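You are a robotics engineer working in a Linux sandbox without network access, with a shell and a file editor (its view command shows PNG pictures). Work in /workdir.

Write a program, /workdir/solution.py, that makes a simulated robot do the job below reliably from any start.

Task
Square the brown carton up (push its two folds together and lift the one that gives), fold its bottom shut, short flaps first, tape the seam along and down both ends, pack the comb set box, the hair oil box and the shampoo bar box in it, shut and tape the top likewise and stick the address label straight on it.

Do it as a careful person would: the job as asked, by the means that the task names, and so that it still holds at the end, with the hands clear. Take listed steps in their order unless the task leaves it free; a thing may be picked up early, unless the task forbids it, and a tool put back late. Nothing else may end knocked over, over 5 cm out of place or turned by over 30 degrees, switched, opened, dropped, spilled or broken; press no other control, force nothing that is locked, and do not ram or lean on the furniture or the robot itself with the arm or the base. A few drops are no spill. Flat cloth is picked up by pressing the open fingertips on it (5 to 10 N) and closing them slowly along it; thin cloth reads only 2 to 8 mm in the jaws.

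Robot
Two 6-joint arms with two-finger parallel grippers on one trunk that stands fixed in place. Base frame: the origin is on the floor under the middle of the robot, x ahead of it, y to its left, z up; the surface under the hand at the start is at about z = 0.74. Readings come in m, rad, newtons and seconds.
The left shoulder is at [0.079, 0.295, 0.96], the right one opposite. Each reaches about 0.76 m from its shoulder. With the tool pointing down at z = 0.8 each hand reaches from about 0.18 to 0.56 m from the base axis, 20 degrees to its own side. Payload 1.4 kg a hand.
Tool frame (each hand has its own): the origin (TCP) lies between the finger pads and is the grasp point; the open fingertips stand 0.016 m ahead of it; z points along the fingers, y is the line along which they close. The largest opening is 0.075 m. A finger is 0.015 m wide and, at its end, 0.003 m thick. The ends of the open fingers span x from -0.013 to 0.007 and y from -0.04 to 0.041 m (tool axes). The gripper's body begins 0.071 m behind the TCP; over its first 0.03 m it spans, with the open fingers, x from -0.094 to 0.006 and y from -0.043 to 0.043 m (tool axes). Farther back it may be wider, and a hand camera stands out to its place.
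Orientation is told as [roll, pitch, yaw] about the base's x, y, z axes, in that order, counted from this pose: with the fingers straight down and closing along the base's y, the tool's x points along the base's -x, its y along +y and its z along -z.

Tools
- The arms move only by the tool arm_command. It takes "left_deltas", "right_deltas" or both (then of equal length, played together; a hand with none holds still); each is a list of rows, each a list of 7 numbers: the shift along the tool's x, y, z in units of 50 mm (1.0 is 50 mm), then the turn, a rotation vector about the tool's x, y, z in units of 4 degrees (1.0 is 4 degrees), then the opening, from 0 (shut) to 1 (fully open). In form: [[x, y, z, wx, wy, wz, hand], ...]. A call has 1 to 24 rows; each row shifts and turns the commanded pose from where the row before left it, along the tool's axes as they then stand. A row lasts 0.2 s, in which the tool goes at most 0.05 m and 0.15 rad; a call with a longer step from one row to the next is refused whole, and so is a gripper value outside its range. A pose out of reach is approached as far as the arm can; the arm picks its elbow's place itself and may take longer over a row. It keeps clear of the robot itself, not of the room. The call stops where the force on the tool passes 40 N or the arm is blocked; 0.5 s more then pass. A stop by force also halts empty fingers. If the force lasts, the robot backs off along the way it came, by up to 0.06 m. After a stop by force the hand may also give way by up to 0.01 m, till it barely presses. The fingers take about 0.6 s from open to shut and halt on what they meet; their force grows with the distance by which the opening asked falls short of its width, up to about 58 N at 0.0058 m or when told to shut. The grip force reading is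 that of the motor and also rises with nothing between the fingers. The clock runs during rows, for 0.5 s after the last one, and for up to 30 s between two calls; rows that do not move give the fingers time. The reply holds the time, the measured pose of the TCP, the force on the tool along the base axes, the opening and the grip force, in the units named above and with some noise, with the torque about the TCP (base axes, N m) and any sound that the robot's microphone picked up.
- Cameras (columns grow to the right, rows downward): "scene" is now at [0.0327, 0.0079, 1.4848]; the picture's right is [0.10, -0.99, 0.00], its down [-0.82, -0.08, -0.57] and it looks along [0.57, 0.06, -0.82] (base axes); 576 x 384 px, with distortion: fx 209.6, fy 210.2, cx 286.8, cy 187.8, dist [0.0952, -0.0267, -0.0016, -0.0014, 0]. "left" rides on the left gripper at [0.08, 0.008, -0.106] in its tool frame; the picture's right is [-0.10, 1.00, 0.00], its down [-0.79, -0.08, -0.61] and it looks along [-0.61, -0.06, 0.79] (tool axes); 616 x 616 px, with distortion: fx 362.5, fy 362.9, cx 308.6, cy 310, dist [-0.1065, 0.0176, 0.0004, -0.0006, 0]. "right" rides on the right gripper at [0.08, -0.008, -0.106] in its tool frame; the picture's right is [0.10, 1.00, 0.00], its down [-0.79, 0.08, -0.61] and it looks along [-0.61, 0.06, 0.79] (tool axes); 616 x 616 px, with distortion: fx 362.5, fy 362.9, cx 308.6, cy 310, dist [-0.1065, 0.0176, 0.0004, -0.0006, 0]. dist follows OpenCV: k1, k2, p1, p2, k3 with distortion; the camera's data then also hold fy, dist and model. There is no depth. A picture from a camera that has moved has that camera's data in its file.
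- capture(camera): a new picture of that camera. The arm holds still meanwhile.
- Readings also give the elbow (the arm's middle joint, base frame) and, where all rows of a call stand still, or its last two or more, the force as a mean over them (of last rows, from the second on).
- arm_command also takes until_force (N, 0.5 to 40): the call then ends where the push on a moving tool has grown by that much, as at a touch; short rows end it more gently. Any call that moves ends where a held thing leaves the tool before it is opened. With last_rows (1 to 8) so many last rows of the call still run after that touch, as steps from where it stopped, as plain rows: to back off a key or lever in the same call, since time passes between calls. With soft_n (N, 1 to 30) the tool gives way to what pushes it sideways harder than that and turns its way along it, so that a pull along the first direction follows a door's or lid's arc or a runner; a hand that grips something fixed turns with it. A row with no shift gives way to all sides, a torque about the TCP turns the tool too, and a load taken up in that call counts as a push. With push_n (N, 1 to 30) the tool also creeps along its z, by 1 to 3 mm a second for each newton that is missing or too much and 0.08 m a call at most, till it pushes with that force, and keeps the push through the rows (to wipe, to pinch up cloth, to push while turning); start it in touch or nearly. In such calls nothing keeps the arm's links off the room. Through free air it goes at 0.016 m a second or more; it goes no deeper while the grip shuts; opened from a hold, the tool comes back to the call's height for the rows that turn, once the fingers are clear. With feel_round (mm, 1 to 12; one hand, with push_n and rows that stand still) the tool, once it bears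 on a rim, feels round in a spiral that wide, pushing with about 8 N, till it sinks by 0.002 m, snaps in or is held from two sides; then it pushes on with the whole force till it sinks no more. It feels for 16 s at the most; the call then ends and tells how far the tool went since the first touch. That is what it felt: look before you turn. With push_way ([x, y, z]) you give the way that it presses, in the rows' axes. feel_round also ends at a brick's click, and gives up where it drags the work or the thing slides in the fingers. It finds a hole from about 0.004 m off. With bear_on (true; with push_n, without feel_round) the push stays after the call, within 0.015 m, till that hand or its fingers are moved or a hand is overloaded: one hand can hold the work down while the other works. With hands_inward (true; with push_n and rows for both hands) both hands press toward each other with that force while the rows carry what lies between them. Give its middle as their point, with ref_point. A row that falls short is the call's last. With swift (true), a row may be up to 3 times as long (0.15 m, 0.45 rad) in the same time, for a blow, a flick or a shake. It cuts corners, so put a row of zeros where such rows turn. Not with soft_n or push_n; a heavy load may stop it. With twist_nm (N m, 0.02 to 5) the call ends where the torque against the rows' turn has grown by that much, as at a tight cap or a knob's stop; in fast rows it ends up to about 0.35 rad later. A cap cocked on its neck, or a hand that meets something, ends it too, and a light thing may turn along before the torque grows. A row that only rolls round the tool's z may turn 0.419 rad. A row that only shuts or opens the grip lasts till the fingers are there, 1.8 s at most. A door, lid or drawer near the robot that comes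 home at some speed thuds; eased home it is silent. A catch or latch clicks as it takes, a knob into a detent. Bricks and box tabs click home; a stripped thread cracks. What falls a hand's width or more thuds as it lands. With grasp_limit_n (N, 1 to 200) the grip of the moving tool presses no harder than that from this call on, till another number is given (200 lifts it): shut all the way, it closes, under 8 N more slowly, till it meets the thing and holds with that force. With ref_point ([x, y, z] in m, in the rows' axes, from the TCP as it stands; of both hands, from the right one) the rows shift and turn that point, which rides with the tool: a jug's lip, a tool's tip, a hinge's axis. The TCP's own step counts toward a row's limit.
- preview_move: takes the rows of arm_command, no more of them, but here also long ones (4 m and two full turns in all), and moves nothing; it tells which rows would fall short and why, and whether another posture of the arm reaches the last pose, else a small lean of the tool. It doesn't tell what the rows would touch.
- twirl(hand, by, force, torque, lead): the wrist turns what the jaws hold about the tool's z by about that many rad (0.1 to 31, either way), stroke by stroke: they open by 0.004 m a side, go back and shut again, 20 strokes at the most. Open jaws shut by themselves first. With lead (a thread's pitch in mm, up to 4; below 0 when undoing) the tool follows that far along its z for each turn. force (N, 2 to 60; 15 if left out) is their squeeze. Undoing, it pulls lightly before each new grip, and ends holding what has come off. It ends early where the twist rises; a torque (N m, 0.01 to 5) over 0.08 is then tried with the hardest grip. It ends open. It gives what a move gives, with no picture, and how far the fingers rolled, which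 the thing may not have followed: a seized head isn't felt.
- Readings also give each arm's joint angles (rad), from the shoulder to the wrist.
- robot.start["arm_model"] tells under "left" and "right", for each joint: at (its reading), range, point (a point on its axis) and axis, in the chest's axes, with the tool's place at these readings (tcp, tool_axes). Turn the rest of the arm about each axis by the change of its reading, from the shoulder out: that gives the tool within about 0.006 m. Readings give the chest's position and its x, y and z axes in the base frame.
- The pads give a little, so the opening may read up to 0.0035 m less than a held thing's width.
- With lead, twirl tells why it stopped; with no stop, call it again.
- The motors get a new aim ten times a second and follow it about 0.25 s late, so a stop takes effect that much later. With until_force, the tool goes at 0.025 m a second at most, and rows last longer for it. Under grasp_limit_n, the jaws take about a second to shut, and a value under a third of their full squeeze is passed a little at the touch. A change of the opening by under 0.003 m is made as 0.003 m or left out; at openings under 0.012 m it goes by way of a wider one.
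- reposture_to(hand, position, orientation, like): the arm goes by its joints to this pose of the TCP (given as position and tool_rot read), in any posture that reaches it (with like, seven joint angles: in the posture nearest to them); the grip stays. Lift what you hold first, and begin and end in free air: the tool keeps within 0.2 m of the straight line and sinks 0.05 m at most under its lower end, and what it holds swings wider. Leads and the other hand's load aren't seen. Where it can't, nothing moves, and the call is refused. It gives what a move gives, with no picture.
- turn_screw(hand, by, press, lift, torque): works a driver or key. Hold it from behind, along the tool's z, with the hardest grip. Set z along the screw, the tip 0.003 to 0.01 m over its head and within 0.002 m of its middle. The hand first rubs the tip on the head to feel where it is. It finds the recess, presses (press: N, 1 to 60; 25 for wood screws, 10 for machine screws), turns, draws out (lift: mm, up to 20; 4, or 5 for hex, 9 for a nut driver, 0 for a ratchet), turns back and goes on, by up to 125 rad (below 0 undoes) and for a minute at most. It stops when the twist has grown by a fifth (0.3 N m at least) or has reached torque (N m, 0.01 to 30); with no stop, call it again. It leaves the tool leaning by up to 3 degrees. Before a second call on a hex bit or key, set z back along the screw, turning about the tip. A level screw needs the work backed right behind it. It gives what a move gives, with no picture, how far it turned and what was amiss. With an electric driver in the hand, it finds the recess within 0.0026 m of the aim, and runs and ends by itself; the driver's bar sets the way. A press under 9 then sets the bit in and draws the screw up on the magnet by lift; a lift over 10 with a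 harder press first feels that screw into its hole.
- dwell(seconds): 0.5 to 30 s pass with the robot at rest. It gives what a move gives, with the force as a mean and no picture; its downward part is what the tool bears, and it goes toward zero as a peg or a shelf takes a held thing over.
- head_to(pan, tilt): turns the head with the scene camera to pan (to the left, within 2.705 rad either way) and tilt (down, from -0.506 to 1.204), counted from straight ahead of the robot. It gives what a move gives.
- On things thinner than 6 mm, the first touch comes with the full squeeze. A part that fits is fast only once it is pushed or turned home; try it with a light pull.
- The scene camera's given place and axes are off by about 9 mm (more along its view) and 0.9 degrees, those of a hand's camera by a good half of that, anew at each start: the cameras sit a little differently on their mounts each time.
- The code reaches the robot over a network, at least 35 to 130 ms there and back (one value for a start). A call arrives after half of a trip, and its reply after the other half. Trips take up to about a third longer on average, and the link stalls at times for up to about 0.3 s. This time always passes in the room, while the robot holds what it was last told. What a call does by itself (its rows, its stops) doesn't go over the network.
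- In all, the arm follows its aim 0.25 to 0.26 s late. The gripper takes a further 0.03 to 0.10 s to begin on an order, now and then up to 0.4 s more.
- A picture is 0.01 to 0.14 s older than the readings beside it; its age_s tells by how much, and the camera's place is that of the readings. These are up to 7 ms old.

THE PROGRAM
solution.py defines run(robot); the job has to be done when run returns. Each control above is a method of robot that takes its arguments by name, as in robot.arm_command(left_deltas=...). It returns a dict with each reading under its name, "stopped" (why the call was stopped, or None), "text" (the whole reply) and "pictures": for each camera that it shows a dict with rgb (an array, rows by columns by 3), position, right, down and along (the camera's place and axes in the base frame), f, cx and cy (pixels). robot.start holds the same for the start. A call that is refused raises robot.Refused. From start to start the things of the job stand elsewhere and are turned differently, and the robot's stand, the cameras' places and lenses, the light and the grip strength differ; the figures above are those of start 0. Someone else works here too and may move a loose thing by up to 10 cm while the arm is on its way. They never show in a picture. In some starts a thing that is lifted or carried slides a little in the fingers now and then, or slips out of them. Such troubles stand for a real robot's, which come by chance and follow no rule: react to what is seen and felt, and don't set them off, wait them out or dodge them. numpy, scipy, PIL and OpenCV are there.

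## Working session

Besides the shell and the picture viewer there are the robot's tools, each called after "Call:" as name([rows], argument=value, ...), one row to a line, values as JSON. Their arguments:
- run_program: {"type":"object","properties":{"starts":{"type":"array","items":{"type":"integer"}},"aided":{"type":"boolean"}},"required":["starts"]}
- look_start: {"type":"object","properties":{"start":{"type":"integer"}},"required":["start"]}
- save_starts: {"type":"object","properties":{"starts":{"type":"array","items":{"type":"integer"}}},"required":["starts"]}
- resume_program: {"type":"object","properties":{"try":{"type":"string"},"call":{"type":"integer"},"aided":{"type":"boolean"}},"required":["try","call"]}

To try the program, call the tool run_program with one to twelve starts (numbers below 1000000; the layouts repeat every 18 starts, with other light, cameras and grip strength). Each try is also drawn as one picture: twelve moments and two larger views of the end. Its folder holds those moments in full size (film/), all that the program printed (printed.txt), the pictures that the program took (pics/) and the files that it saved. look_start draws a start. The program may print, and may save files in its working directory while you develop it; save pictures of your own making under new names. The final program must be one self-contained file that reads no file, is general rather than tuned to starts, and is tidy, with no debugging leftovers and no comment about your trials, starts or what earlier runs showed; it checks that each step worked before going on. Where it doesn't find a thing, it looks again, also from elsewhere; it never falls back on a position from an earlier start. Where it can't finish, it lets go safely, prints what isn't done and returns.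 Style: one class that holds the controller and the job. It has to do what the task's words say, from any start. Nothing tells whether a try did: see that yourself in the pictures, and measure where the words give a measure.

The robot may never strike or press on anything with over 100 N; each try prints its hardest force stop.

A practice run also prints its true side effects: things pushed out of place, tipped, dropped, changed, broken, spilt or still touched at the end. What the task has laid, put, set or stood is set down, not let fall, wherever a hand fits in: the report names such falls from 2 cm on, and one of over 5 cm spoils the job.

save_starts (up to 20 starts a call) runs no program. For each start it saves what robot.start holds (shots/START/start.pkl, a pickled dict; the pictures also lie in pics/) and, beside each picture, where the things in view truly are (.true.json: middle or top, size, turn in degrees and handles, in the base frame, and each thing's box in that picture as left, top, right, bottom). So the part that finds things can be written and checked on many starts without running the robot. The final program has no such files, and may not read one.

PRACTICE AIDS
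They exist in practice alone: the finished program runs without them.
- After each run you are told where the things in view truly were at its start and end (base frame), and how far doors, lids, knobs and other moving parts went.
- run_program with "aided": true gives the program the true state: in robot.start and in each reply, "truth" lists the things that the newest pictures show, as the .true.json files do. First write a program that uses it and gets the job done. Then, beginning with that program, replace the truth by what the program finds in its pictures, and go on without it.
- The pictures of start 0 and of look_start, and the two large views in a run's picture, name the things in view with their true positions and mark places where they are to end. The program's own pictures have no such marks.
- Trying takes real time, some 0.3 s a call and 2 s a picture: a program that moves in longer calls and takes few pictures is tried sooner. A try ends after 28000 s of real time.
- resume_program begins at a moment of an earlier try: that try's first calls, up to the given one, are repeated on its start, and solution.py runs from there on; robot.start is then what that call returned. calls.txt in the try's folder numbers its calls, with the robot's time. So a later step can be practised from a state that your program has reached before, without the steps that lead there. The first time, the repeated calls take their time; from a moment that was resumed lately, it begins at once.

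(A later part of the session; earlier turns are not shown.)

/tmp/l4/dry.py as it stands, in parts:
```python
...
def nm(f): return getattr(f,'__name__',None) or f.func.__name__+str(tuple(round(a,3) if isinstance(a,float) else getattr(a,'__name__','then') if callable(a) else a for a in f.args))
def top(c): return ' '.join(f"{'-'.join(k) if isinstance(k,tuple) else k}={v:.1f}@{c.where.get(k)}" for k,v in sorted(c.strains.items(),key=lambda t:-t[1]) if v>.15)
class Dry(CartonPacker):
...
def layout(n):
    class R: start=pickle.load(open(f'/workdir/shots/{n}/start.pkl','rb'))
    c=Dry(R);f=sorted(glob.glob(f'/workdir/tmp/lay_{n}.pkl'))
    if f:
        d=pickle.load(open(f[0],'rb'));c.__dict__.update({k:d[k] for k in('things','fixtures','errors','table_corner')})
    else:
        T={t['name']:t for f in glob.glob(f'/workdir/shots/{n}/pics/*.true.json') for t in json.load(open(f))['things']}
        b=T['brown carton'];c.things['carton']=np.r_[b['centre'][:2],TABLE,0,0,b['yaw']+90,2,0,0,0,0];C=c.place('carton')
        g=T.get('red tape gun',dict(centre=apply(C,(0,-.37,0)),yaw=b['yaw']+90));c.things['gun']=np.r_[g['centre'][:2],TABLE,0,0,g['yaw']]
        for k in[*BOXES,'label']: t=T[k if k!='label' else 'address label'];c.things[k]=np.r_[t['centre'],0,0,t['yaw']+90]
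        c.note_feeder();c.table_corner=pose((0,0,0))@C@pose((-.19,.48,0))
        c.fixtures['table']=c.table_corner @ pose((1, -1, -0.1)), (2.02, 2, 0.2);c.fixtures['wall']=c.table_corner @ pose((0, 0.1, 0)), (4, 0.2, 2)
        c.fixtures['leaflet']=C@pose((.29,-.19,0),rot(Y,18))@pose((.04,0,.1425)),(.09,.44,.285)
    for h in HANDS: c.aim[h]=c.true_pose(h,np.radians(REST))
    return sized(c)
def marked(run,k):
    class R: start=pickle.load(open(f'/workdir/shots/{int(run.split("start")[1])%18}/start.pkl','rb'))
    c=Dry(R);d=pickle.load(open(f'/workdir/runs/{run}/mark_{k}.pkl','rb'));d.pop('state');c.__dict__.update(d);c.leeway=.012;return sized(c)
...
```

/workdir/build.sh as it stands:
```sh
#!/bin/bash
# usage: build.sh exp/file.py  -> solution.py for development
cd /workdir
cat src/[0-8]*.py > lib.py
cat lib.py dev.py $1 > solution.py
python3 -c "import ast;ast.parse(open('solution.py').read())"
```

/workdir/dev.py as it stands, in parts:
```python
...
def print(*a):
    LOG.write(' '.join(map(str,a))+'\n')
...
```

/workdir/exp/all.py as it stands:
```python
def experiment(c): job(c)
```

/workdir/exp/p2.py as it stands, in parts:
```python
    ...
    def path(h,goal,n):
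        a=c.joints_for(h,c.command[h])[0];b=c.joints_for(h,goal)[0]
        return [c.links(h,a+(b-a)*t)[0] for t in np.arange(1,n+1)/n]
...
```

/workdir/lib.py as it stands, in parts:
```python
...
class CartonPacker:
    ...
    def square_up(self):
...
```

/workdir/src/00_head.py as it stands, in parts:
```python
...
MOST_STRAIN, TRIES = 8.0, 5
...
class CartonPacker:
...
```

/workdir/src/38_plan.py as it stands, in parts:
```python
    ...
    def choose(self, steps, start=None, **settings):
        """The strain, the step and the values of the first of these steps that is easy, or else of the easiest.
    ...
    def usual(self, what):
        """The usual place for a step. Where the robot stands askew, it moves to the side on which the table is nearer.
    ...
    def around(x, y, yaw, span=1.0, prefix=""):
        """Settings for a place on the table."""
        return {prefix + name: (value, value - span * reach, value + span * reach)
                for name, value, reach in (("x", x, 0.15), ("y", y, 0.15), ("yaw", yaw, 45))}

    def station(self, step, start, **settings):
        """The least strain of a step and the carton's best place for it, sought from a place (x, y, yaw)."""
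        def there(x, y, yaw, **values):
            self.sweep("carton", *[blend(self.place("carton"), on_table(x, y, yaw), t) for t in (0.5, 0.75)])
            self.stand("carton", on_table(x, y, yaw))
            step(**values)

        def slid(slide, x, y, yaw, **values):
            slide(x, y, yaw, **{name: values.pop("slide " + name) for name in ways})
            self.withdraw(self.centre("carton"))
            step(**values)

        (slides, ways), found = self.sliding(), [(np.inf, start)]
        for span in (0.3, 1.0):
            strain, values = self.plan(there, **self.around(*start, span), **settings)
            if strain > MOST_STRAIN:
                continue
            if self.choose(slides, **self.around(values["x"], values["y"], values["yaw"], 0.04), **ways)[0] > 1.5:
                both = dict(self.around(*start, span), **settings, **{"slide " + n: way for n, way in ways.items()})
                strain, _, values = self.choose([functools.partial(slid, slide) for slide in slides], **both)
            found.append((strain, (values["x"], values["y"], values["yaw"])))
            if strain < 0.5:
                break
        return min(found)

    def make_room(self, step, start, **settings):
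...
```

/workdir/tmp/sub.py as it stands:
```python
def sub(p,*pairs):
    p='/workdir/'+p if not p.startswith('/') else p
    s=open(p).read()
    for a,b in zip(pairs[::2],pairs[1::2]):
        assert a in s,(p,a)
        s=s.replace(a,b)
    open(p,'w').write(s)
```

```bash
cd /workdir && cat > tmp/t1.py <<'E'
import sys;sys.argv=['x'];sys.path.insert(0,'/workdir/tmp')
from dry import *
c=marked('105_start215',1)
op=CartonPacker.plan
def plan(s,step,**k):
    t=time.time();r=op(s,step,**k);print('  plan',nm(step),round(r[0],2),{a:round(b,3) for a,b in r[1].items()},top(s),f'{time.time()-t:.0f}s',flush=True);return r
Dry.plan=plan
print(c.things['carton'],c.usual('squaring'))
try: c.square_up()
except Exception as e: print(e)
E
sed -i 's/            if strain > MOST_STRAIN:\n                continue//' src/38_plan.py; python3 - <<'E'
import sys;sys.path.insert(0,'/workdir/tmp')
from sub import sub
sub('/workdir/src/38_plan.py','''            if strain > MOST_STRAIN:
                continue
''','')
E
./build.sh exp/all.py; time timeout 550 python3 -u tmp/t1.py; grep -n "def minimise" -A28 src/00_head.py; grep -n "STATIONS\|ASKEW" -A1 src/00_head.py
```

```text
[  0.385  -0.264   0.74    0.      0.    -32.35    2.      0.      0.      0.      0.   ] [  0.413  -0.155 -13.378]
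  plan whole 92.08 {'along': -0.035, 'tilt': 26.131, 'lean': 6.705, 'pitch': 59.657, 'swing': 35.0, 'pin': 0.01, 'slant': 11.146} carton-trunk=81.1@open_up+35 right-body=7.2@whole+4 right-reach=2.6@whole+4 carton-shampoo bar box=0.8@open_up+46 carton-feeder=0.3@open_up+46 23s
  plan there 32.11 {'x': 0.453, 'y': -0.164, 'yaw': -24.59, 'along': -0.027, 'tilt': 24.885, 'lean': 14.223, 'pitch': 51.256, 'swing': 19.074, 'pin': -0.018, 'slant': 10.329} carton-shampoo bar box=16.2@there+1 carton-hair oil box=15.8@there+1 26s
  plan slide_flat 32.0 {'x': 0.452, 'y': -0.164, 'yaw': -24.854, 'left': -0.059, 'right': 0.073, 'tilt': 14.157, 'lean': 16.432} carton-shampoo bar box=16.2@slide_flat+10 carton-hair oil box=15.8@slide_flat+10 6s
  plan slid('slide_flat',) 47.5 {'x': 0.403, 'y': -0.162, 'yaw': -18.582, 'along': 0.014, 'tilt': 24.45, 'lean': 22.142, 'pitch': 61.0, 'swing': 35.0, 'pin': -0.01, 'slant': 9.985, 'slide left': -0.06, 'slide right': 0.073, 'slide tilt': 14.912, 'slide lean': 15.289} carton-shampoo bar box=24.9@slide_flat+10 carton-hair oil box=17.8@slide_flat+10 left-body=2.4@press+1 right-leverage=1.2@open_up+24 left-edge=1.0@open_up+23 right-reach=0.2@whole+4 51s
  plan there 32.41 {'x': 0.456, 'y': -0.159, 'yaw': -27.121, 'along': -0.014, 'tilt': 24.399, 'lean': 16.464, 'pitch': 54.363, 'swing': 8.031, 'pin': -0.019, 'slant': 10.334} carton-shampoo bar box=16.2@there+1 carton-hair oil box=15.8@there+1 right-leverage=0.2@open_up+24 carton-feeder=0.2@open_up+35 19s
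  plan slide_flat 32.04 {'x': 0.453, 'y': -0.158, 'yaw': -27.232, 'left': -0.053, 'right': 0.073, 'tilt': 14.38, 'lean': 16.903} carton-shampoo bar box=16.2@slide_flat+10 carton-hair oil box=15.8@slide_flat+10 5s
  plan slid('slide_flat',) 18.69 {'x': 0.409, 'y': -0.267, 'yaw': -28.392, 'along': -0.038, 'tilt': 25.071, 'lean': 17.569, 'pitch': 54.245, 'swing': 35.0, 'pin': 0.002, 'slant': 14.95, 'slide left': -0.058, 'slide right': 0.021, 'slide tilt': 19.25, 'slide lean': 16.137} right-body=12.1@whole+4 right-reach=4.0@whole+4 carton-shampoo bar box=1.0@open_up+46 carton-feeder=0.8@open_up+46 carton-trunk=0.4@open_up+35 carton-label=0.4@open_up+46 79s
     station whole 18.69 [  0.409  -0.267 -28.392] right-body=12.1@whole+4 right-reach=4.0@whole+4 carton-shampoo bar box=1.0@open_up+46 carton-feeder=0.8@open_up+46 carton-trunk=0.4@open_up+35 carton-label=0.4@open_up+46 186s
  plan slide_flat 0.22 {'left': -0.032, 'right': 0.086, 'tilt': 15.615, 'lean': 22.997, 'x': 0.405, 'y': -0.269, 'yaw': -28.382} carton-shampoo bar box=0.2@slide_flat+17 4s
  plan slide_flat 0.22 {'left': -0.032, 'right': 0.086, 'tilt': 15.615, 'lean': 22.997, 'x': 0.405, 'y': -0.269, 'yaw': -28.382} carton-shampoo bar box=0.2@slide_flat+17 4s
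   slide_flat [ -0.032   0.086  15.615  22.997   0.405  -0.269 -28.382]
  plan whole 21.66 {'along': -0.031, 'tilt': 25.559, 'lean': 14.263, 'pitch': 56.288, 'swing': 35.0, 'pin': 0.002, 'slant': 12.995} right-body=14.7@whole+4 right-reach=4.6@whole+4 carton-shampoo bar box=1.0@open_up+46 carton-feeder=0.6@open_up+46 carton-trunk=0.5@open_up+35 27s
  plan there 32.09 {'x': 0.439, 'y': -0.175, 'yaw': -25.526, 'along': -0.027, 'tilt': 22.208, 'lean': 1.975, 'pitch': 52.049, 'swing': 26.996, 'pin': -0.017, 'slant': 12.468} carton-shampoo bar box=16.2@there+1 carton-hair oil box=15.8@there+1 25s
  plan slide_flat 32.02 {'x': 0.438, 'y': -0.174, 'yaw': -25.511, 'left': -0.044, 'right': 0.046, 'tilt': 14.164, 'lean': 21.656} carton-shampoo bar box=16.2@slide_flat+10 carton-hair oil box=15.8@slide_flat+10 6s
  plan slid('slide_flat',) 32.23 {'x': 0.448, 'y': -0.185, 'yaw': -20.718, 'along': -0.018, 'tilt': 25.023, 'lean': 23.712, 'pitch': 52.165, 'swing': 23.319, 'pin': -0.009, 'slant': 10.327, 'slide left': -0.037, 'slide right': 0.058, 'slide tilt': 12.082, 'slide lean': 28.071} carton-shampoo bar box=16.2@slide_flat+10 carton-hair oil box=15.8@slide_flat+10 48s
  plan there 32.34 {'x': 0.45, 'y': -0.15, 'yaw': -29.282, 'along': -0.012, 'tilt': 20.928, 'lean': 10.878, 'pitch': 49.563, 'swing': 17.653, 'pin': -0.018, 'slant': 10.198} carton-shampoo bar box=16.2@there+1 carton-hair oil box=15.8@there+1 right-leverage=0.3@open_up+24 20s
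  plan slide_flat 32.01 {'x': 0.45, 'y': -0.15, 'yaw': -29.29, 'left': -0.049, 'right': 0.045, 'tilt': 13.992, 'lean': 20.395} carton-shampoo bar box=16.2@slide_flat+10 carton-hair oil box=15.8@slide_flat+10 6s
  plan slid('slide_flat',) 1.44 {'x': 0.435, 'y': -0.305, 'yaw': -39.044, 'along': -0.037, 'tilt': 25.263, 'lean': -3.406, 'pitch': 50.245, 'swing': 12.846, 'pin': -0.019, 'slant': 10.28, 'slide left': -0.057, 'slide right': 0.061, 'slide tilt': 12.898, 'slide lean': 35.0} carton-feeder=0.5@open_up+46 carton-trunk=0.4@open_up+35 right-reach=0.3@whole+4 80s
     station whole 1.44 [  0.435  -0.305 -39.044] carton-feeder=0.5@open_up+46 carton-trunk=0.4@open_up+35 right-reach=0.3@whole+4 185s
  plan slide_flat 0.05 {'left': -0.09, 'right': 0.054, 'tilt': 14.099, 'lean': 26.321, 'x': 0.435, 'y': -0.305, 'yaw': -38.995}  5s
  plan slide_flat 0.05 {'left': -0.09, 'right': 0.054, 'tilt': 14.099, 'lean': 26.321, 'x': 0.435, 'y': -0.305, 'yaw': -38.995}  5s
   slide_flat [ -0.09    0.054  14.099  26.321   0.435  -0.305 -38.995]
  plan whole 1.47 {'along': -0.038, 'tilt': 25.482, 'lean': -2.329, 'pitch': 49.293, 'swing': 16.397, 'pin': -0.018, 'slant': 9.248} carton-feeder=0.5@open_up+46 carton-trunk=0.5@open_up+35 right-reach=0.3@whole+4 12s
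  plan open_up(133,) 1.03 {'along': -0.029, 'tilt': 26.728, 'lean': -0.786, 'pitch': 49.298, 'swing': 14.715, 'pin': -0.018, 'slant': 9.698} carton-feeder=0.5@open_up+46 carton-trunk=0.5@open_up+35 10s
   open_up(133,) 1.03 {'along': -0.029, 'tilt': 27.0, 'lean': -0.786, 'pitch': 49.0, 'swing': 15.0, 'pin': -0.018, 'slant': 10.0} carton-feeder=0.5@open_up+46 carton-trunk=0.5@open_up+35 10s
215:def minimise(cost, start, low, high, enough=-np.inf, finest=0.03):
216-    """Pattern search within bounds; cost(x, best) may give up as soon as it is past the best so far."""
217-    chance, x, best, stride = np.random.default_rng(0), start, cost(start, np.inf), 0.32
218-    while stride > finest and best > enough:
219-        before, axes = best, np.eye(len(x))
220-        for way in np.vstack([axes, -axes, chance.normal(size=(2 * len(x), len(x))) / 2]):
221-            trial = np.clip(x + stride * (high - low) * way, low, high)
222-            value = cost(trial, best) if best > enough and np.any(trial != x) else best
223-            if value < best:
224-                x, best = trial, value
225-        if before - best < 0.02 * abs(before) + 0.01:
226-            stride /= 2
227-    return x, best
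228-
229-
230-class Failed(Exception):
231-    """A step of the job could not be done."""
232-
233-
234-class CartonPacker:
235-    def __init__(self, robot):
236-        self.robot = robot
237-        self.state = robot.start
238-        self.chest = np.array(self.state["chest position"], float)
239-        self.command = {h: self.reading(h) for h in HANDS}
240-        self.aim = dict(self.command)
241-        self.opening = {h: self.width(h) for h in HANDS}
242-        self.push = {h: np.zeros(3) for h in HANDS}
243-        self.drag = {h: np.zeros(6) for h in HANDS}
91:STATIONS = {"squaring": (0.47, -0.04, 0), "upside down": (0.42, -0.06, 12),
92-            "taping": (0.415, -0.075, 48), "turning": (0.41, -0.05, 5), "packing": (0.42, -0.04, 5),
--
95:ASKEW = np.array([0.06, 0.12, 14]) / 45
96-CHANGING = ("aim", "opening", "push", "load", "carried", "working_point", "held", "grasp", "things", "stance", "touched",
real	7m41.583s
user	7m32.910s
sys	0m2.834s
```

```bash
cd /workdir && python3 - <<'E'
import sys;sys.path.insert(0,'/workdir/tmp')
from sub import sub
p='/workdir/src/38_plan.py'
s=open(p).read()
a=s.index('        for span in (0.3, 1.0):\n');b=s.index('        return min(found)\n')
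s=s[:a]+'''        for origin, span, enough in ((start, 0.3, 0.5), (start, 1.0, 3), (self.things["carton"][[0, 1, 5]], 0.5, 0)):
            strain, values = self.plan(there, **self.around(*origin, span), **settings)
            if strain > MOST_STRAIN:
                continue
            if self.choose(slides, **self.around(values["x"], values["y"], values["yaw"], 0.04), **ways)[0] > 1.5:
                both = dict(self.around(*origin, span), **settings, **{"slide " + n: way for n, way in ways.items()})
                strain, _, values = self.choose([functools.partial(slid, slide) for slide in slides], **both)
            found.append((strain, (values["x"], values["y"], values["yaw"])))
            if min(found)[0] < enough:
                break
'''+s[b:]
s=s.replace('sought from a place (x, y, yaw)."""','sought from a place (x, y, yaw) or else from where it is."""')
open(p,'w').write(s)
E
./build.sh exp/all.py; (python3 -u tmp/dry.py 105_start215:1 13 0.3 > tmp/d215.txt 2>&1 &) ; (python3 -u tmp/dry.py 103_start197:1 13 0.3 > tmp/d197.txt 2>&1 &); sleep 420; cat tmp/d215.txt tmp/d197.txt
```

```text
105_start215 1 [  0.385  -0.264 -32.35 ]
     station whole 0.34 [  0.446  -0.339 -43.038] right-body=0.6@slide_flat+18 78s
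   slide_flat 0.70 {'left': -0.09, 'right': 0.09, 'tilt': 10.0, 'lean': 35.0, 'x': 0.443, 'y': -0.337, 'yaw': -43.0} right-body=0.6@slide_flat+18 6s
  -- 2 131s [  0.443  -0.337 -42.817]
   stand_up [ 0.357 -0.192  1.095 32.843]
  -- 3 131s [ 0.357 -0.192  1.095]
  -- 4 147s [ 0.357 -0.192  1.095]
   slide_standing(0,) [ 0.    45.     0.365 -0.166 37.742]
   lay('right',) [ 0.266 -0.709 -6.138  0.   ]
  -- 5 166s [ 0.365 -0.166 37.742]
     station aside('hair oil box', 0) inf [ 0.365 -0.166 37.742] right-reach=43.4@take_box+18 right-tilt=1.2@take_box+13 26s
   slide_standing(0,) [ 0.    45.     0.323 -0.2   33.248]
   aside('hair oil box', 180) [ 0.421  0.418  2.496 -0.005 13.504 -1.311]
     station aside('shampoo bar box', 0) inf [ 0.365 -0.166 37.742] right-reach=71.8@take_box+18 right-tilt=1.2@take_box+13 27s
     station aside('shampoo bar box', 180) 1.45 [ 0.368 -0.083 14.745] carton-table=0.9@slide_standing+12 20s
     station aside('shampoo bar box', 180) 1.45 [ 0.368 -0.083 14.745] carton-table=0.9@slide_standing+12 20s
   aside('shampoo bar box', 180) 1.57 {'to_x': 0.492, 'to_y': 0.42, 'to_yaw': -1.0, 'along': -0.015, 'lean': 12.0, 'tilt': 11.0} right-carton=0.7@take_box+18 right-tilt=0.6@take_box+13 2s
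   roll [ 0.382 -0.177  3.483]
   roll [ 0.383 -0.164 -2.866]
  -- 6 318s [ 0.383 -0.164 -2.866]
     station whole(0,) inf [ 0.363 -0.155 -8.378] left-reach=7.0@take_box+14 carton-table=1.0@there+2 left-wall=0.4@take_box+14 25s
     station whole(180,) 1.51 [  0.36   -0.138 -16.354] carton-table=0.9@slide_standing+12 20s
     station drawn inf [ 0.363 -0.155 -8.378] left-reach=7.9@stow_box+18 carton-table=1.0@there+2 comb set box-table=0.7@draw+13 43s
     station drawn inf [ 0.363 -0.155 -8.378] left-reach=1133.9@draw+7 7s
103_start197 1 [  0.387  -0.264 -32.377]
     station whole 0.91 [  0.437  -0.307 -40.222]  52s
   slide_flat [ -0.09    0.09   10.796  27.937   0.437  -0.307 -40.217]
   open_up(133,) 0.79 {'along': -0.031, 'tilt': 28.0, 'lean': -2.0, 'pitch': 50.0, 'swing': 11.0, 'pin': -0.018, 'slant': 10.0} carton-trunk=0.5@open_up+35 carton-feeder=0.2@open_up+46 13s
  -- 2 112s [  0.437  -0.307 -40.217]
   stand_up [ 0.366 -0.182  5.689 30.839]
  -- 3 112s [ 0.366 -0.182  5.689]
   slide_standing(0,) [ 0.    45.     0.357 -0.185 -1.782]
  -- 4 122s [ 0.357 -0.185 -1.782]
   slide_standing(0,) [ 0.    45.     0.37  -0.164 38.392]
   lay('right',) [ 0.281 -0.737 -0.377  0.   ]
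  -- 5 138s [ 0.37  -0.164 38.392]
     station aside('hair oil box', 0) inf [ 0.37  -0.164 38.392] right-reach=43.3@take_box+18 right-tilt=1.2@take_box+13 26s
   slide_standing(0,) [ 0.    45.     0.325 -0.202 35.403]
   aside('hair oil box', 180) [ 0.423  0.425 -0.202 -0.005 13.62  -1.565]
     station aside('shampoo bar box', 0) inf [ 0.37  -0.164 38.392] right-reach=71.6@take_box+18 right-tilt=1.2@take_box+13 24s
     station aside('shampoo bar box', 180) 1.57 [ 0.325 -0.128 44.916] carton-table=0.7@slide_standing+12 18s
     station aside('shampoo bar box', 180) 1.57 [ 0.325 -0.128 44.916] carton-table=0.7@slide_standing+12 18s
   aside('shampoo bar box', 180) 1.83 {'to_x': 0.5, 'to_y': 0.416, 'to_yaw': -1.0, 'along': -0.015, 'lean': 12.0, 'tilt': 12.0} right-carton=0.8@take_box+18 right-tilt=0.7@take_box+13 right-reach=0.3@take_box+24 2s
   roll 0.79 {'to_x': 0.378, 'to_y': -0.177, 'to_yaw': 2.0} right-reach=0.8@clamp+4 5s
   roll [ 0.365 -0.173  0.385]
  -- 6 285s [ 0.365 -0.173  0.385]
     station whole(0,) inf [ 0.361 -0.157 -8.689] left-reach=7.1@take_box+14 carton-table=0.9@there+2 22s
     station whole(180,) 1.24 [  0.353  -0.14  -12.851] carton-table=0.9@slide_standing+12 18s
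     station drawn inf [ 0.361 -0.157 -8.689] left-reach=6.8@stow_box+18 carton-table=1.2@there+2 comb set box-table=0.7@draw+13 48s
     station drawn inf [ 0.361 -0.157 -8.689] left-reach=1147.5@draw+7 7s
     station whole(180,) 1.24 [  0.353  -0.14  -12.851] carton-table=0.9@slide_standing+12 18s
   slide_standing(0,) 0.91 {'left': 0.821, 'right': 25.0, 'x': 0.355, 'y': -0.142, 'yaw': -13.0} carton-table=0.9@slide_standing+12 3s
   whole(180,) 0.47 {'along': 0.002, 'lean': 23.0, 'tilt': 5.0} left-reach=0.4@go+1 2s
  -- 7 414s [  0.355  -0.142 -15.195]
```

```bash
cd /workdir && cat src/50_tape.py src/55_pack.py
```

```text
    # ------------------------------------------------------------------ taking and setting down

    def hold(self, hand, name, tool=None):
        """Note that a hand holds a thing, as it lies to a tool pose; with None, that it holds nothing."""
        self.held[hand], self.load[hand], self.working_point[hand] = name, (0.0, TIP), TIP
        self.carried[hand] = np.zeros((0, 4))
        if name:
            self.grasp[hand] = grasp = inverse(self.aim[hand] if tool is None else tool) @ self.place(name)
            if name == "gun":
                balls = GUN_BALLS
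                self.load[hand], self.working_point[hand] = (GUN_WEIGHT, apply(grasp, GUN_CENTRE)), apply(grasp, ROLLER)
            else:
                points = edge_points(solids(self.parts(name))[1], 0.04)[1]
                balls = np.column_stack([points, np.full(len(points), 0.001)])
            self.carried[hand] = np.column_stack([apply(grasp, balls[:, :3]), balls[:, 3]])

    def bringing(self, hand, place):
        """The tool pose that has what the hand holds at a place."""
        return place @ inverse(self.grasp[hand])

    def lay(self, hand, x, y, yaw, tilt=0.0):
        """Set what a hand holds down on the table; with a tilt, it touches with an edge and sinks flat as it is let go."""
        def lowest(tool):
            return np.min(apply(tool, self.carried[hand][:, :3])[:, 2] - self.carried[hand][:, 3])

        name = self.held[hand]
        place = self.frame_of(np.r_[x, y, self.things[name][2:5], yaw])
        level = self.bringing(hand, place)
        goal = pose(level[:3, 3], rot(place[:3, 0], tilt) @ level[:3, :3])
        goal = shifted(goal, (lowest(level) - lowest(goal)) * Z)
        self.touched = (name,)
        self.strain((hand, "tilt"), 33 - abs(tilt), 30)
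        self.travel(hand, shifted(goal, 0.06 * Z))
        self.move(**{hand: shifted(goal, 0.025 * Z)}, speed=0.7)
        self.settle(hand, tolerance=0.003)
        self.move(**{hand: shifted(goal, 0.002 * Z)}, speed=0.3)
        self.hold(hand, None)
        self.stand(name, place)
        self.move(**{hand: goal}, speed=0.3)
        self.grip(hand, self.size(name)[0] + 0.012 if name in BOXES else 0.05)
        self.move(**{hand: shifted(goal, 0.08 * Z)})

    def put_back(self, hand):
        """Set what a hand holds down where it was taken."""
        self.do(functools.partial(self.lay, hand), **self.around(*self.things[self.held[hand]][[0, 1, 5]]), tilt=TILT)

    def draw(self, hand, name, top, width, by, rotation, forces):
        """Hook the fingertips behind a thing's top and draw it along that frame's x, with forces that pull and press."""
        side, (pull, press) = np.sign(rotation[0, 2]), forces

        def hook(x, z, pull=0.0, press=0.0):
            return touch(top, (side * (width / 2 + x), 0, z), rotation, (-side * pull, 0, -press))

        self.travel(hand, hook(-0.025, 0.025)[0], 0.0)
        self.glance(name)
        self.settle(hand)
        self.move(**{hand: [hook(0.008, 0.004), hook(0.013, -0.004), -press * Z, hook(0.013 - min(by, 0.04), -0.004, pull, press),
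                            hook(0.013 - by, -0.004, pull, press), 0 * Z]}, speed=0.3)
        self.move(**{hand: hook(-by, 0.02)})
        self.stand(name, shifted(self.place(name), -side * (by - 0.005) * top[:3, 0]))

    def on_handle(self, back=0.0):
        """A level frame in the gun's handle, with x towards its head."""
        return on_table(*apply(self.place("gun"), GRIP - back * X)[:2], self.things["gun"][5]) @ pose(GRIP[2] * Z)

    def grip_gun(self, rotation, back=0.0, up=0.0, force=200):
        """Close the fingers on the lying gun's handle."""
        def handle(over=0.0):
            return self.on_handle(back) @ pose((up + over) * Z, rotation)

        self.touched = ("gun",)
        if self.rehearsing:
            (centres, radii), head = self.balls("right", handle(), 0.055), solids(self.parts("gun", whole=True)[:-1])
            self.strain(("right", "gun"), np.min(distances(centres, *head) - radii[:, None]), 0.005)
        self.travel("right", handle(0.06), 0.055)
        self.glance("gun")
        self.gun_home = self.gun_home or tuple(self.things["gun"][[0, 1, 5]])
        self.move(right=handle(0.045))
        self.settle("right")
        self.move(right=handle(), speed=0.5)
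        self.settle("right")
        self.move(right=0.03 + 0.04 * abs(rotation[2, 1]))
        self.grip("right", 0.0, force)
        self.check(0.012 < self.width("right") < 0.028 + 0.03 * abs(rotation[2, 1]), "the gun's handle is not in the fingers")

    def take_gun(self, yaw, lean, tilt=0.0):
        """Lift the gun, with the camera towards its end (yaw 0) or its head (yaw 180). In a tilted hand it turns till
        its handle lies flat on the pads."""
        self.strain(("right", "tilt"), 33 - abs(tilt), 30)
        self.grip_gun(rot(X, tilt) @ down(yaw, lean), up=0.00015 * abs(tilt))
        self.hold("right", "gun", self.on_handle() @ pose(0.00015 * abs(tilt) * Z, down(yaw, lean)))
        self.move(right=[shifted(self.aim["right"], up * Z) for up in (0.025, 0.06 + 0.001 * abs(tilt))], speed=0.4)

    def move_gun(self, end, x, y, yaw, lean, tilt):
        self.take_gun(end, lean, tilt)
        self.lay("right", x, y, yaw)

    def drag_gun(self, end, x, y, yaw, lean, tilt):
        """Hold the gun by the very end of its handle and drag it over the table."""
        self.grip_gun(rot(X, tilt) @ down(end, lean), HANDLE_END, 0.006)
        start, goal = self.place("gun"), self.frame_of(np.r_[x, y, self.things["gun"][2:5], yaw])
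        grasp, places = inverse(start) @ self.aim["right"], [blend(start, goal, t) for t in (0, 0.25, 0.5, 0.75, 1)]
        self.sweep("gun", *places[1:])
        self.stand("gun", goal)
        self.move(right=[shifted(place @ grasp, 0.008 * Z) for place in places] + [goal @ grasp], speed=0.4)
        self.grip("right", 0.055)
        self.move(right=shifted(self.aim["right"], 0.06 * Z))

    def draw_gun(self, camera_side, heading, by, pitch):
        """Draw the gun nearer by its roll of tape."""
        top = on_table(*apply(self.place("gun"), HUB)[:2], heading) @ pose(HUB[2] * Z)
        self.touched = ("gun",)
        self.sweep("gun", shifted(self.place("gun"), -by / 2 * top[:3, 0]))
        self.draw("right", "gun", top, 0.11, by, rot(Y, pitch) @ tool_axes(X, camera_side * Y), (5, 6))

    def flip_gun(self, first):
        """Turn the gun end over end: raise it by its handle, swing it past the upright and lower it.

        While its head rests on the table, the handle swivels in a light grip. The hand's lean begins at `first`.
        """
        up, length, light = 0.006, 0.279, 14

        def swung(slope, head, lean):
            side = 0.028 * np.sign(90 - slope)
            return start @ pose((head - side, 0, up - 0.028) + rot(Y, slope) @ (-length, 0, side), down(180, first + lean))

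        self.grip_gun(down(180, first), HANDLE_END, up, light)
        start = self.on_handle(HANDLE_END)
        self.stand("gun", start @ pose((length - 0.03, 0, GUN_HEIGHT - 2 * GRIP[2]), rot(Y, 180)) @ inverse(start) @ self.place("gun"))
        self.move(right=[swung(slope, head, 0) for slope, head in ((20, 0.27), (40, 0.23), (55, 0.18), (70, 0.17), (90, 0.12))], speed=0.4)
        self.grip("right", 0.0)
        self.move(right=[shifted(swung(90, 0.12, lean), 0.035 * Z) for lean in (0, 50)] + [swung(125, -0.03, 50)], speed=0.5)
        self.grip("right", 0.0, light)
        self.move(right=[swung(slope, -0.03, lean) for slope, lean in ((140, 48), (155, 42), (170, 34), (180, 30))], speed=0.4)
        self.grip("right", 0.05)
        self.move(right=shifted(self.aim["right"], 0.08 * Z))

    # ------------------------------------------------------------------ taping

    def tape_seam(self, roll, midway, slope):
        """Roll the tape up the right end, along the seam and down the left end, and cut it.

        The roller presses with the force `roll`, while the left hand holds the carton.
        """
        rim, hold = self.rim(), 12.0

        def gun(y, z, slope, along=0.0, up=0.0):
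            rotation = np.column_stack([-Z, -Y, -X]) @ rot(Z, 98 - slope)
            return self.bringing("right", rim @ pose((0, y, z) - rotation @ ROLLER, rotation)), rim[:3, :3] @ (0, along, up)

        def on_seam(z, force=0.0, against=0.0):
            return touch(rim, (0, 0.075, 0.003 + z), down(-90, 27), (0, against, -force))

        def beside(z, force=0.0, against=0.0):
            return touch(rim, (0.062, 0.01, 0.002 + z), rot((-0.64, 0.77, 0), 47) @ down(-60), (0, against, -force))

        def lead(*path, speed=0.3):
            self.follow("right", path, 0.018, "the gun's roller is off its way", speed)

        self.touched = ("carton",)
        self.travel("left", on_seam(0.085)[0], FULL_OPENING)
        self.glance("carton")
        self.move(left=on_seam(0.06))
        self.settle("left")
        self.move(left=[on_seam(0.04, 3), on_seam(0.02, 7), (*on_seam(0, hold), 0.06)], speed=0.5)
        self.travel("right", gun(-0.17, -0.02, 90)[0])
        self.move(right=gun(-0.15, -0.064, 90))
        self.settle("right")
        self.move(right=gun(-0.135, -0.064, 90), speed=0.2)
        self.move(on_seam(0, hold, -0.65 * roll), gun(-0.135, -0.057, 90, roll), 0.5)
        self.move(right=gun(-0.135, -0.004, 90, roll), speed=0.2)
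        landing = -0.105 + np.clip(self.miss("right") @ rim[:3, 1] - 0.01, 0, 0.012)
        self.move(on_seam(0, hold), gun(-0.135, -0.004, 90, 0.5), 0.5)
        self.move(right=[gun(-0.134, 0.014, 88), gun(landing - 0.002, 0.018, 86)], speed=0.4)
        lead(gun(landing, 0.013, 86, 0, -roll), gun(-0.085, 0.013, 87, 1, -roll), gun(midway, 0.013, slope, 1, -roll))
        self.bend(near=90, far=90, left=92, right=92)
        self.move(left=[on_seam(0), shifted(on_seam(0.03)[0], 0.01 * rim[:3, 1]), (*beside(0.025), 0.0), beside(0.01)])
        self.move(left=beside(0), speed=0.3)
        self.move(left=beside(0, hold))
        lead(gun(0.03, 0.013, 58, 1, -roll), gun(0.112, 0.013, 44, 1, -roll))
        lead([gun(0.116, 0.013, 43), gun(0.139, 0.012, 42), gun(0.142, -0.014, 41), gun(0.135, -0.016, 41)])
        self.sounds = ""
        for force in roll + np.array([0, 1.2, 2.4]):
            self.move(beside(0, hold, 0.55 * force), gun(0.135, -0.019, 41, -force, -1), 0.5)
            if "rip" in self.sounds:
                break
        lead(gun(0.135, -0.057, 41, -force, -1), speed=0.2)
        self.sounds = ""
        for slope in (56, 62, 68):
            self.move(right=gun(0.123 + max(0.012, -0.0275 * np.cos(np.radians(slope + 63))), -0.057, slope, -4), speed=0.3)
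            if "snap" in self.sounds:
                break
        self.move(beside(0, hold), gun(0.141, -0.05, slope), 0.5)
        self.move(right=gun(0.155, -0.05, slope))
        self.move(left=[beside(0), beside(0.025)])
        self.travel("left", self.lookout("left", rim[:3, 3], LOOKOUTS[0] + max(0, rim[1, 3]) * np.array([0.4, 1.5, 0.2])), FULL_OPENING)
        self.move(right=[gun(0.16, -0.05, slope), gun(0.16, 0.05, slope)])

    def tape_contrast(self):
        """How much redder and less blue than the carton beside them are points down both ends, and points along the seam."""
        rim, legs = self.rim(), (-0.012, -0.022, -0.032)
        points = np.array([(0, y, z) for y in (-0.123, 0.123) for z in legs] + [(0, y, 0.002) for y in np.linspace(-0.11, 0.11, 12)])
        normals, best = np.repeat([-Y, Y, Z], (3, 3, 12), 0), np.full(len(points), -np.inf)
        views = self.looks(*CAMERAS)
        self.travel("right", self.lookout("right", apply(rim, points[0]), apply(rim, (-0.22, -0.3, 0.2))))
        for opening in (FULL_OPENING, 0.0):
            self.grip("right", opening)
            views += self.looks("right")
        self.withdraw(rim[:3, 3])
        for view in views:
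            rgb, clear = self.sample(view, self.project(view, apply(rim, points[:, None] + np.outer((-0.012, 0.012, -0.05, 0.05), X))))
            blue, lines = self.chroma(rgb) @ (-1, 1), apply(inverse(rim), view["frame"][:3, 3]) - points
            facing = clear.all(1) & (np.sum(lines * normals, 1) > 0.2 * np.linalg.norm(lines, axis=1))
            best[facing] = np.maximum(best, blue[:, 2:].min(1) - blue[:, :2].mean(1))[facing]
        return best[:6], best[6:]

    def tape_is_on(self):
        return all(np.all(contrast[np.isfinite(contrast)] > least) for contrast, least in zip(self.tape_contrast(), (0.08, 0.3)))

    # ------------------------------------------------------------------ packing

    def box_frame(self, name, heading):
        """A frame on a box's top, with y along it and x about at a heading."""
        x, y, _, _, _, yaw, _, _, height = self.things[name]
        return on_table(x, y, heading + wrapped(yaw - heading, 180)) @ pose(height * Z)

    def hand_for(self, name):
        return "left" if self.things[name][1] > 0 else "right"

    def draw_box(self, name, by, pitch):
        """Draw a box out of its row: towards the robot or, with a pitch over 90, away from it."""
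        self.touched = (name, "label", "feeder")
        self.draw(self.hand_for(name), name, self.box_frame(name, 0), self.size(name)[0], by, rot(Y, pitch) @ tool_axes(X, Y), (2, 3))

    def take_box(self, name, end, along, lean, tilt):
        """Grip a box lightly across its width and lift it, with the camera towards its left end (0) or its right (180).

        In a tilted hand it turns till it lies flat on the pads, and is held less well.
        """
        hand, width, depth = self.hand_for(name), self.size(name)[0], DEPTH[name] - 0.0002 * abs(tilt)
        heading = yaw_of(self.box_frame(name, end))

        def top(up, tilt=tilt):
            gripping = touch(self.box_frame(name, heading), (0, along, -depth), rot(Y, tilt) @ down(-90, lean))[0]
            return gripping @ pose(-up * rot(Y, lean) @ Z)

        self.touched = (name,)
        self.strain((hand, "tilt"), 14 - abs(tilt), 11)
        self.travel(hand, top(0.055), width + 0.012 + 0.0002 * abs(tilt))
        self.glance(name)
        self.follow(hand, [top(0.041), top(depth + 0.012)], 0.012, "something is in the hand's way", 0.7)
        self.settle(hand)
        self.follow(hand, [top(depth / 2), top(0)], 0.012, "something is in the hand's way", 0.5)
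        self.settle(hand)
        self.move(**{hand: width + 0.006})
        self.grip(hand, 0.0, 9)
        self.check(abs(self.width(hand) - width) < 0.007, f"the {name} is not in the fingers")
        self.hold(hand, name, top(0, 0))
        self.move(**{hand: shifted(top(0), 0.065 * Z)}, speed=0.6)
        return hand

    def stow_box(self, hand):
        """Lower a box to the carton's floor and, unless it is the last, push it to a long wall."""
        name = self.held[hand]
        carton, (width, _, height), side = self.place("carton"), self.size(name), WALL[name]
        x, y, floor = 0.012 * side - 0.002 * (side == 0), -0.032, 0.008

        def box(up, x=x):
            lean = np.interp(up, (0.06, 0.19), (3 + 250 * x, 16))
            turn = rot(Z, 0 if self.grasp[hand][0, 1] > 0 else 180)
            return self.bringing(hand, carton @ pose((x, y, floor + up), rot(Y, -lean)) @ pose(height / 2 * Z, turn))

        def tips(x, z):
            return touch(carton, (x, y, floor + z), rot(Y, -5 - 250 * x) @ down(-90, 16))

        def go(*path, speed=0.7):
            self.move(**{hand: list(path)}, speed=speed)

        self.touched = ("carton", name)
        self.travel(hand, box(0.21))
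        self.settle(hand)
        go(box(0.16), box(0.11), box(0.06), box(0.04))
        go(box(0.002), speed=0.3)
        self.check(self.width(hand) > width - 0.007, f"the {name} has left the fingers")
        self.grip(hand, width + 0.007 + 0.005 * abs(side))
        self.hold(hand, None)
        self.put(name, carton @ pose((side * (0.082 - width / 2), y, floor + height / 2)))
        go(box(0.055), speed=0.6)
        if side:
            behind = x - side * (width / 2 + 0.014)
            self.grip(hand, 0.0, 9)
            self.check(self.width(hand) < 0.004, f"the {name} hangs between the fingers")
            self.follow(hand, [tips(behind, height + 0.012), tips(behind, 0.012)], 0.014, f"there is no gap beside the {name}", 0.6)
            go(tips(side * (0.079 - width), 0.012), speed=0.4)
            go(tips(side * 0.015, 0.015), tips(0, 0.07))
        go(box(0.06, 0), box(0.13, 0), box(0.2, 0), speed=1.0)

    def packed_share(self, name):
        """How much of a box shows inside the carton, seen from above. Shade is left out: it looks orange there."""
        def above(hand, along, lean):
            self.travel(hand, carton @ pose((0, along, 0.225), down(-90, lean)), FULL_OPENING)

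        carton, (width, length, height) = self.place("carton"), BOXES[name]
        _, look, values = self.choose([functools.partial(above, h) for h in HANDS], along=(0.03, -0.02, 0.05), lean=(16, 0, 30))
        look(**values)
        view, = self.looks(*look.args)
        self.withdraw(carton[:3, 3])
        rgb, clear = self.sample(view, self.project(view, apply(carton, self.grid((-0.08, 0.08), (-0.115, 0.115), 0.008 + height))))
        lit = rgb.max(2) > 0.65 * np.percentile(rgb.max(2), 72)
        return np.sum(clear & lit & (self.share(view, rgb, self.colours[name]) > 0.55)) * CELL ** 2 / (width * length)

    # ------------------------------------------------------------------ labelling

    def take_label(self, pitch, swing):
        """Pinch the label's free end and peel it off the feeder."""
        def pinch(x, z=0.0):
            return touch(self.place("label"), (x, 0, z), rot(Z, swing) @ rot(Y, pitch) @ tool_axes(X, Y))[0]

        self.touched = ("label", "feeder")
        self.travel("left", pinch(-0.075, 0.008), 0.03)
        self.glance("label")
        self.settle("left")
        self.move(left=pinch(-0.043), speed=0.3)
        self.settle("left")
        self.move(left=0.012)
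        self.grip("left", 0.0)
        self.hold("left", "label")
        self.move(left=[pinch(-0.043, 0.008), pinch(-0.04, 0.025), pinch(-0.04, 0.06), pinch(-0.06, 0.1)], speed=0.4)

    def dab(self, place, x, y, rotation):
        """Press on the label with closed fingertips; wiping would drag the carton along."""
        def tips(z, force=0.0):
            return touch(self.rim(), (*apply(inverse(self.rim()) @ place, (x, y, 0))[:2], 0.002 + z), rotation, -force * Z)

        return [tips(0.012), tips(0), tips(0, 5), tips(0, 5), tips(0), tips(0.012)]

    def lay_label(self, heading, lean):
        """Lay the label along the seam, half over the tape, and let go while the other hand presses it on."""
        place = self.rim() @ pose((0.035, 0, 0.002), rot(Z, -90))

        def end(x, z, tip):
            return self.bringing("left", place @ pose((x, 0, z), rot(Y, tip)) @ pose(0.043 * X))

        def dab(x):
            return self.dab(place, x, 0, down(heading, lean))

        self.touched = ("carton", "label")
        self.travel("left", end(-0.035, 0.075, 0))
        self.settle("left")
        self.move(left=[end(-0.03, 0.05, 0), end(-0.036, 0.03, 2), end(-0.041, 0.014, 5), end(-0.043, 0.009, 7)], speed=0.3)
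        leaving = [end(-0.05, 0.009, 7), end(-0.07, 0.009, 7), end(-0.1, 0.025, 7)]
        self.hold("left", None)
        self.put("label", place)
        self.travel("right", shifted(dab(0.045)[0][0], 0.02 * Z), 0.0)
        self.move(right=dab(0.045) + dab(0.02) + dab(0.01)[:3], speed=0.5)
        self.move(left=[0.012] + leaving, speed=0.2)
        self.move(right=dab(0.01)[4:], speed=0.5)

    def press_label(self, heading, lean):
        """Dab all over the label, going on from the end that is stuck."""
        place = self.place("label") @ pose(rotation=rot(Z, 0 if self.place("label")[:3, 0] @ self.rim()[:3, 1] < 0 else 180))
        dabs = [sum((self.dab(place, x, y, down(heading, lean)) for y in (0.02, -0.02)), []) for x in np.linspace(0.047, -0.047, 6)]
        self.touched = ("carton", "label")
        self.travel("right", shifted(dabs[0][0][0], 0.02 * Z), 0.0)
        for path in dabs:
            self.move(right=path, speed=0.5)
        self.move(right=shifted(self.aim["right"], 0.03 * Z))
```

```bash
cd /workdir && sleep 240; tail -n +26 tmp/d215.txt; echo; tail -n +30 tmp/d197.txt
```

```text
   slide_standing(0,) 0.94 {'left': -1.0, 'right': 24.0, 'x': 0.362, 'y': -0.14, 'yaw': -16.0} carton-table=0.9@slide_standing+12 3s
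   whole(180,) 0.68 {'along': -0.004, 'lean': 24.0, 'tilt': 4.0} left-reach=0.6@go+1 2s
  -- 7 449s [  0.362  -0.14  -18.694]
     station whole(0,) 1.52 [ 0.398 -0.154  8.18 ] left-reach=8526.1@clamp+4 right-reach=112.8@slide_standing+13 left-carton=10.7@clamp+8 right-body=2.4@clamp+4 right-carton=1.7@go+1 44s
   slide_standing(0,) 1.08 {'left': -12.0, 'right': 28.0, 'x': 0.396, 'y': -0.181, 'yaw': 35.0} right-reach=0.6@slide_standing+15 right-body=0.5@clamp+4 7s
  -- 8 550s [ 0.396 -0.181 37.322]
  -- 9 550s [ 0.396 -0.181 37.322]
   slide_standing(0,) [-10.567  45.044   0.391  -0.234  -8.031]
  -- 10 630s [  0.391  -0.234 -10.531]
   slide_standing(0,) 0.86 {'left': -11.0, 'right': 46.0, 'x': 0.358, 'y': -0.19, 'yaw': 34.0} left-body=0.8@slide_standing+15 4s
   tape_seam(6.5,) 0.72 {'midway': -0.045, 'slope': 89.0} right-body=0.7@lead+1 2s
   lay('right',) [ 0.266 -0.709 -6.138  0.   ]
  -- 11 652s [ 0.358 -0.19  36.981]
   moved('move_gun', 0, None) [  0.114  -0.57  -34.931  13.      0.   ]
  -- 12 652s [ 0.358 -0.19  36.981]
  -- 13 653s [ 0.358 -0.19  36.981]
   653s

  -- 7 414s [  0.355  -0.142 -15.195]
   slide_standing(0,) [-19.742  24.003   0.327  -0.183  36.238]
  -- 8 456s [ 0.327 -0.183 38.738]
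  -- 9 457s [ 0.327 -0.183 38.738]
   slide_standing(0,) 0.34 {'left': -14.0, 'right': 43.0, 'x': 0.381, 'y': -0.232, 'yaw': -8.0} left-body=0.3@clamp+4 3s
  -- 10 511s [  0.381  -0.232 -10.982]
   slide_standing(0,) [-14.125  42.329   0.356  -0.192  34.31 ]
   tape_seam(6.5,) 1.14 {'midway': -0.045, 'slope': 89.0} right-body=1.1@lead+1 2s
   lay('right',) [ 0.281 -0.737 -0.377  0.   ]
  -- 11 533s [ 0.356 -0.192 36.81 ]
   moved('move_gun', 0, None) [  0.116  -0.572 -35.224  13.      0.   ]
  -- 12 534s [ 0.356 -0.192 36.81 ]
  -- 13 534s [ 0.356 -0.192 36.81 ]
   534s
```

```bash
cd /workdir && cat final.sh; ./final.sh; cat tmp/fake3.py | head -30; (time timeout 560 python3 tmp/fake3.py) 2>&1 | tail -8; wc solution.py; awk 'length>140' solution.py | wc -l; awk 'length>150' solution.py | wc -l
```

```text
#!/bin/bash
# the clean program
cd /workdir; cat src/[0-9]*.py > solution.py; python3 -c "import ast;ast.parse(open('solution.py').read())"
# the clean program on the kinematic dummy (it must give up cleanly)
import sys;sys.argv=['x','16']
exec(open('/workdir/tmp/fake.py').read().replace("g['Dev'].verbose=False; g['Dev'].strict=False","").replace("s.st['text']='time_s'","s.st['text']='time_s';s.st['stopped']=None"))
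Trouble in trying to lay the gun ready: the gun's handle is not in the fingers.
Trouble in trying to lay the gun ready: the gun's handle is not in the fingers.
Giving up: could not lay the gun ready.
Not done: lay the gun ready; square the carton up; stand it on its top; fold its bottom shut; tape its bottom; turn it over; pack the comb set box; pack the hair oil box; pack the shampoo bar box; fold its top shut; tape its top; put the gun back; stick the label on straight.

real	1m0.915s
user	1m4.309s
sys	0m3.471s
  2310  14515 125986 solution.py
10
0
```

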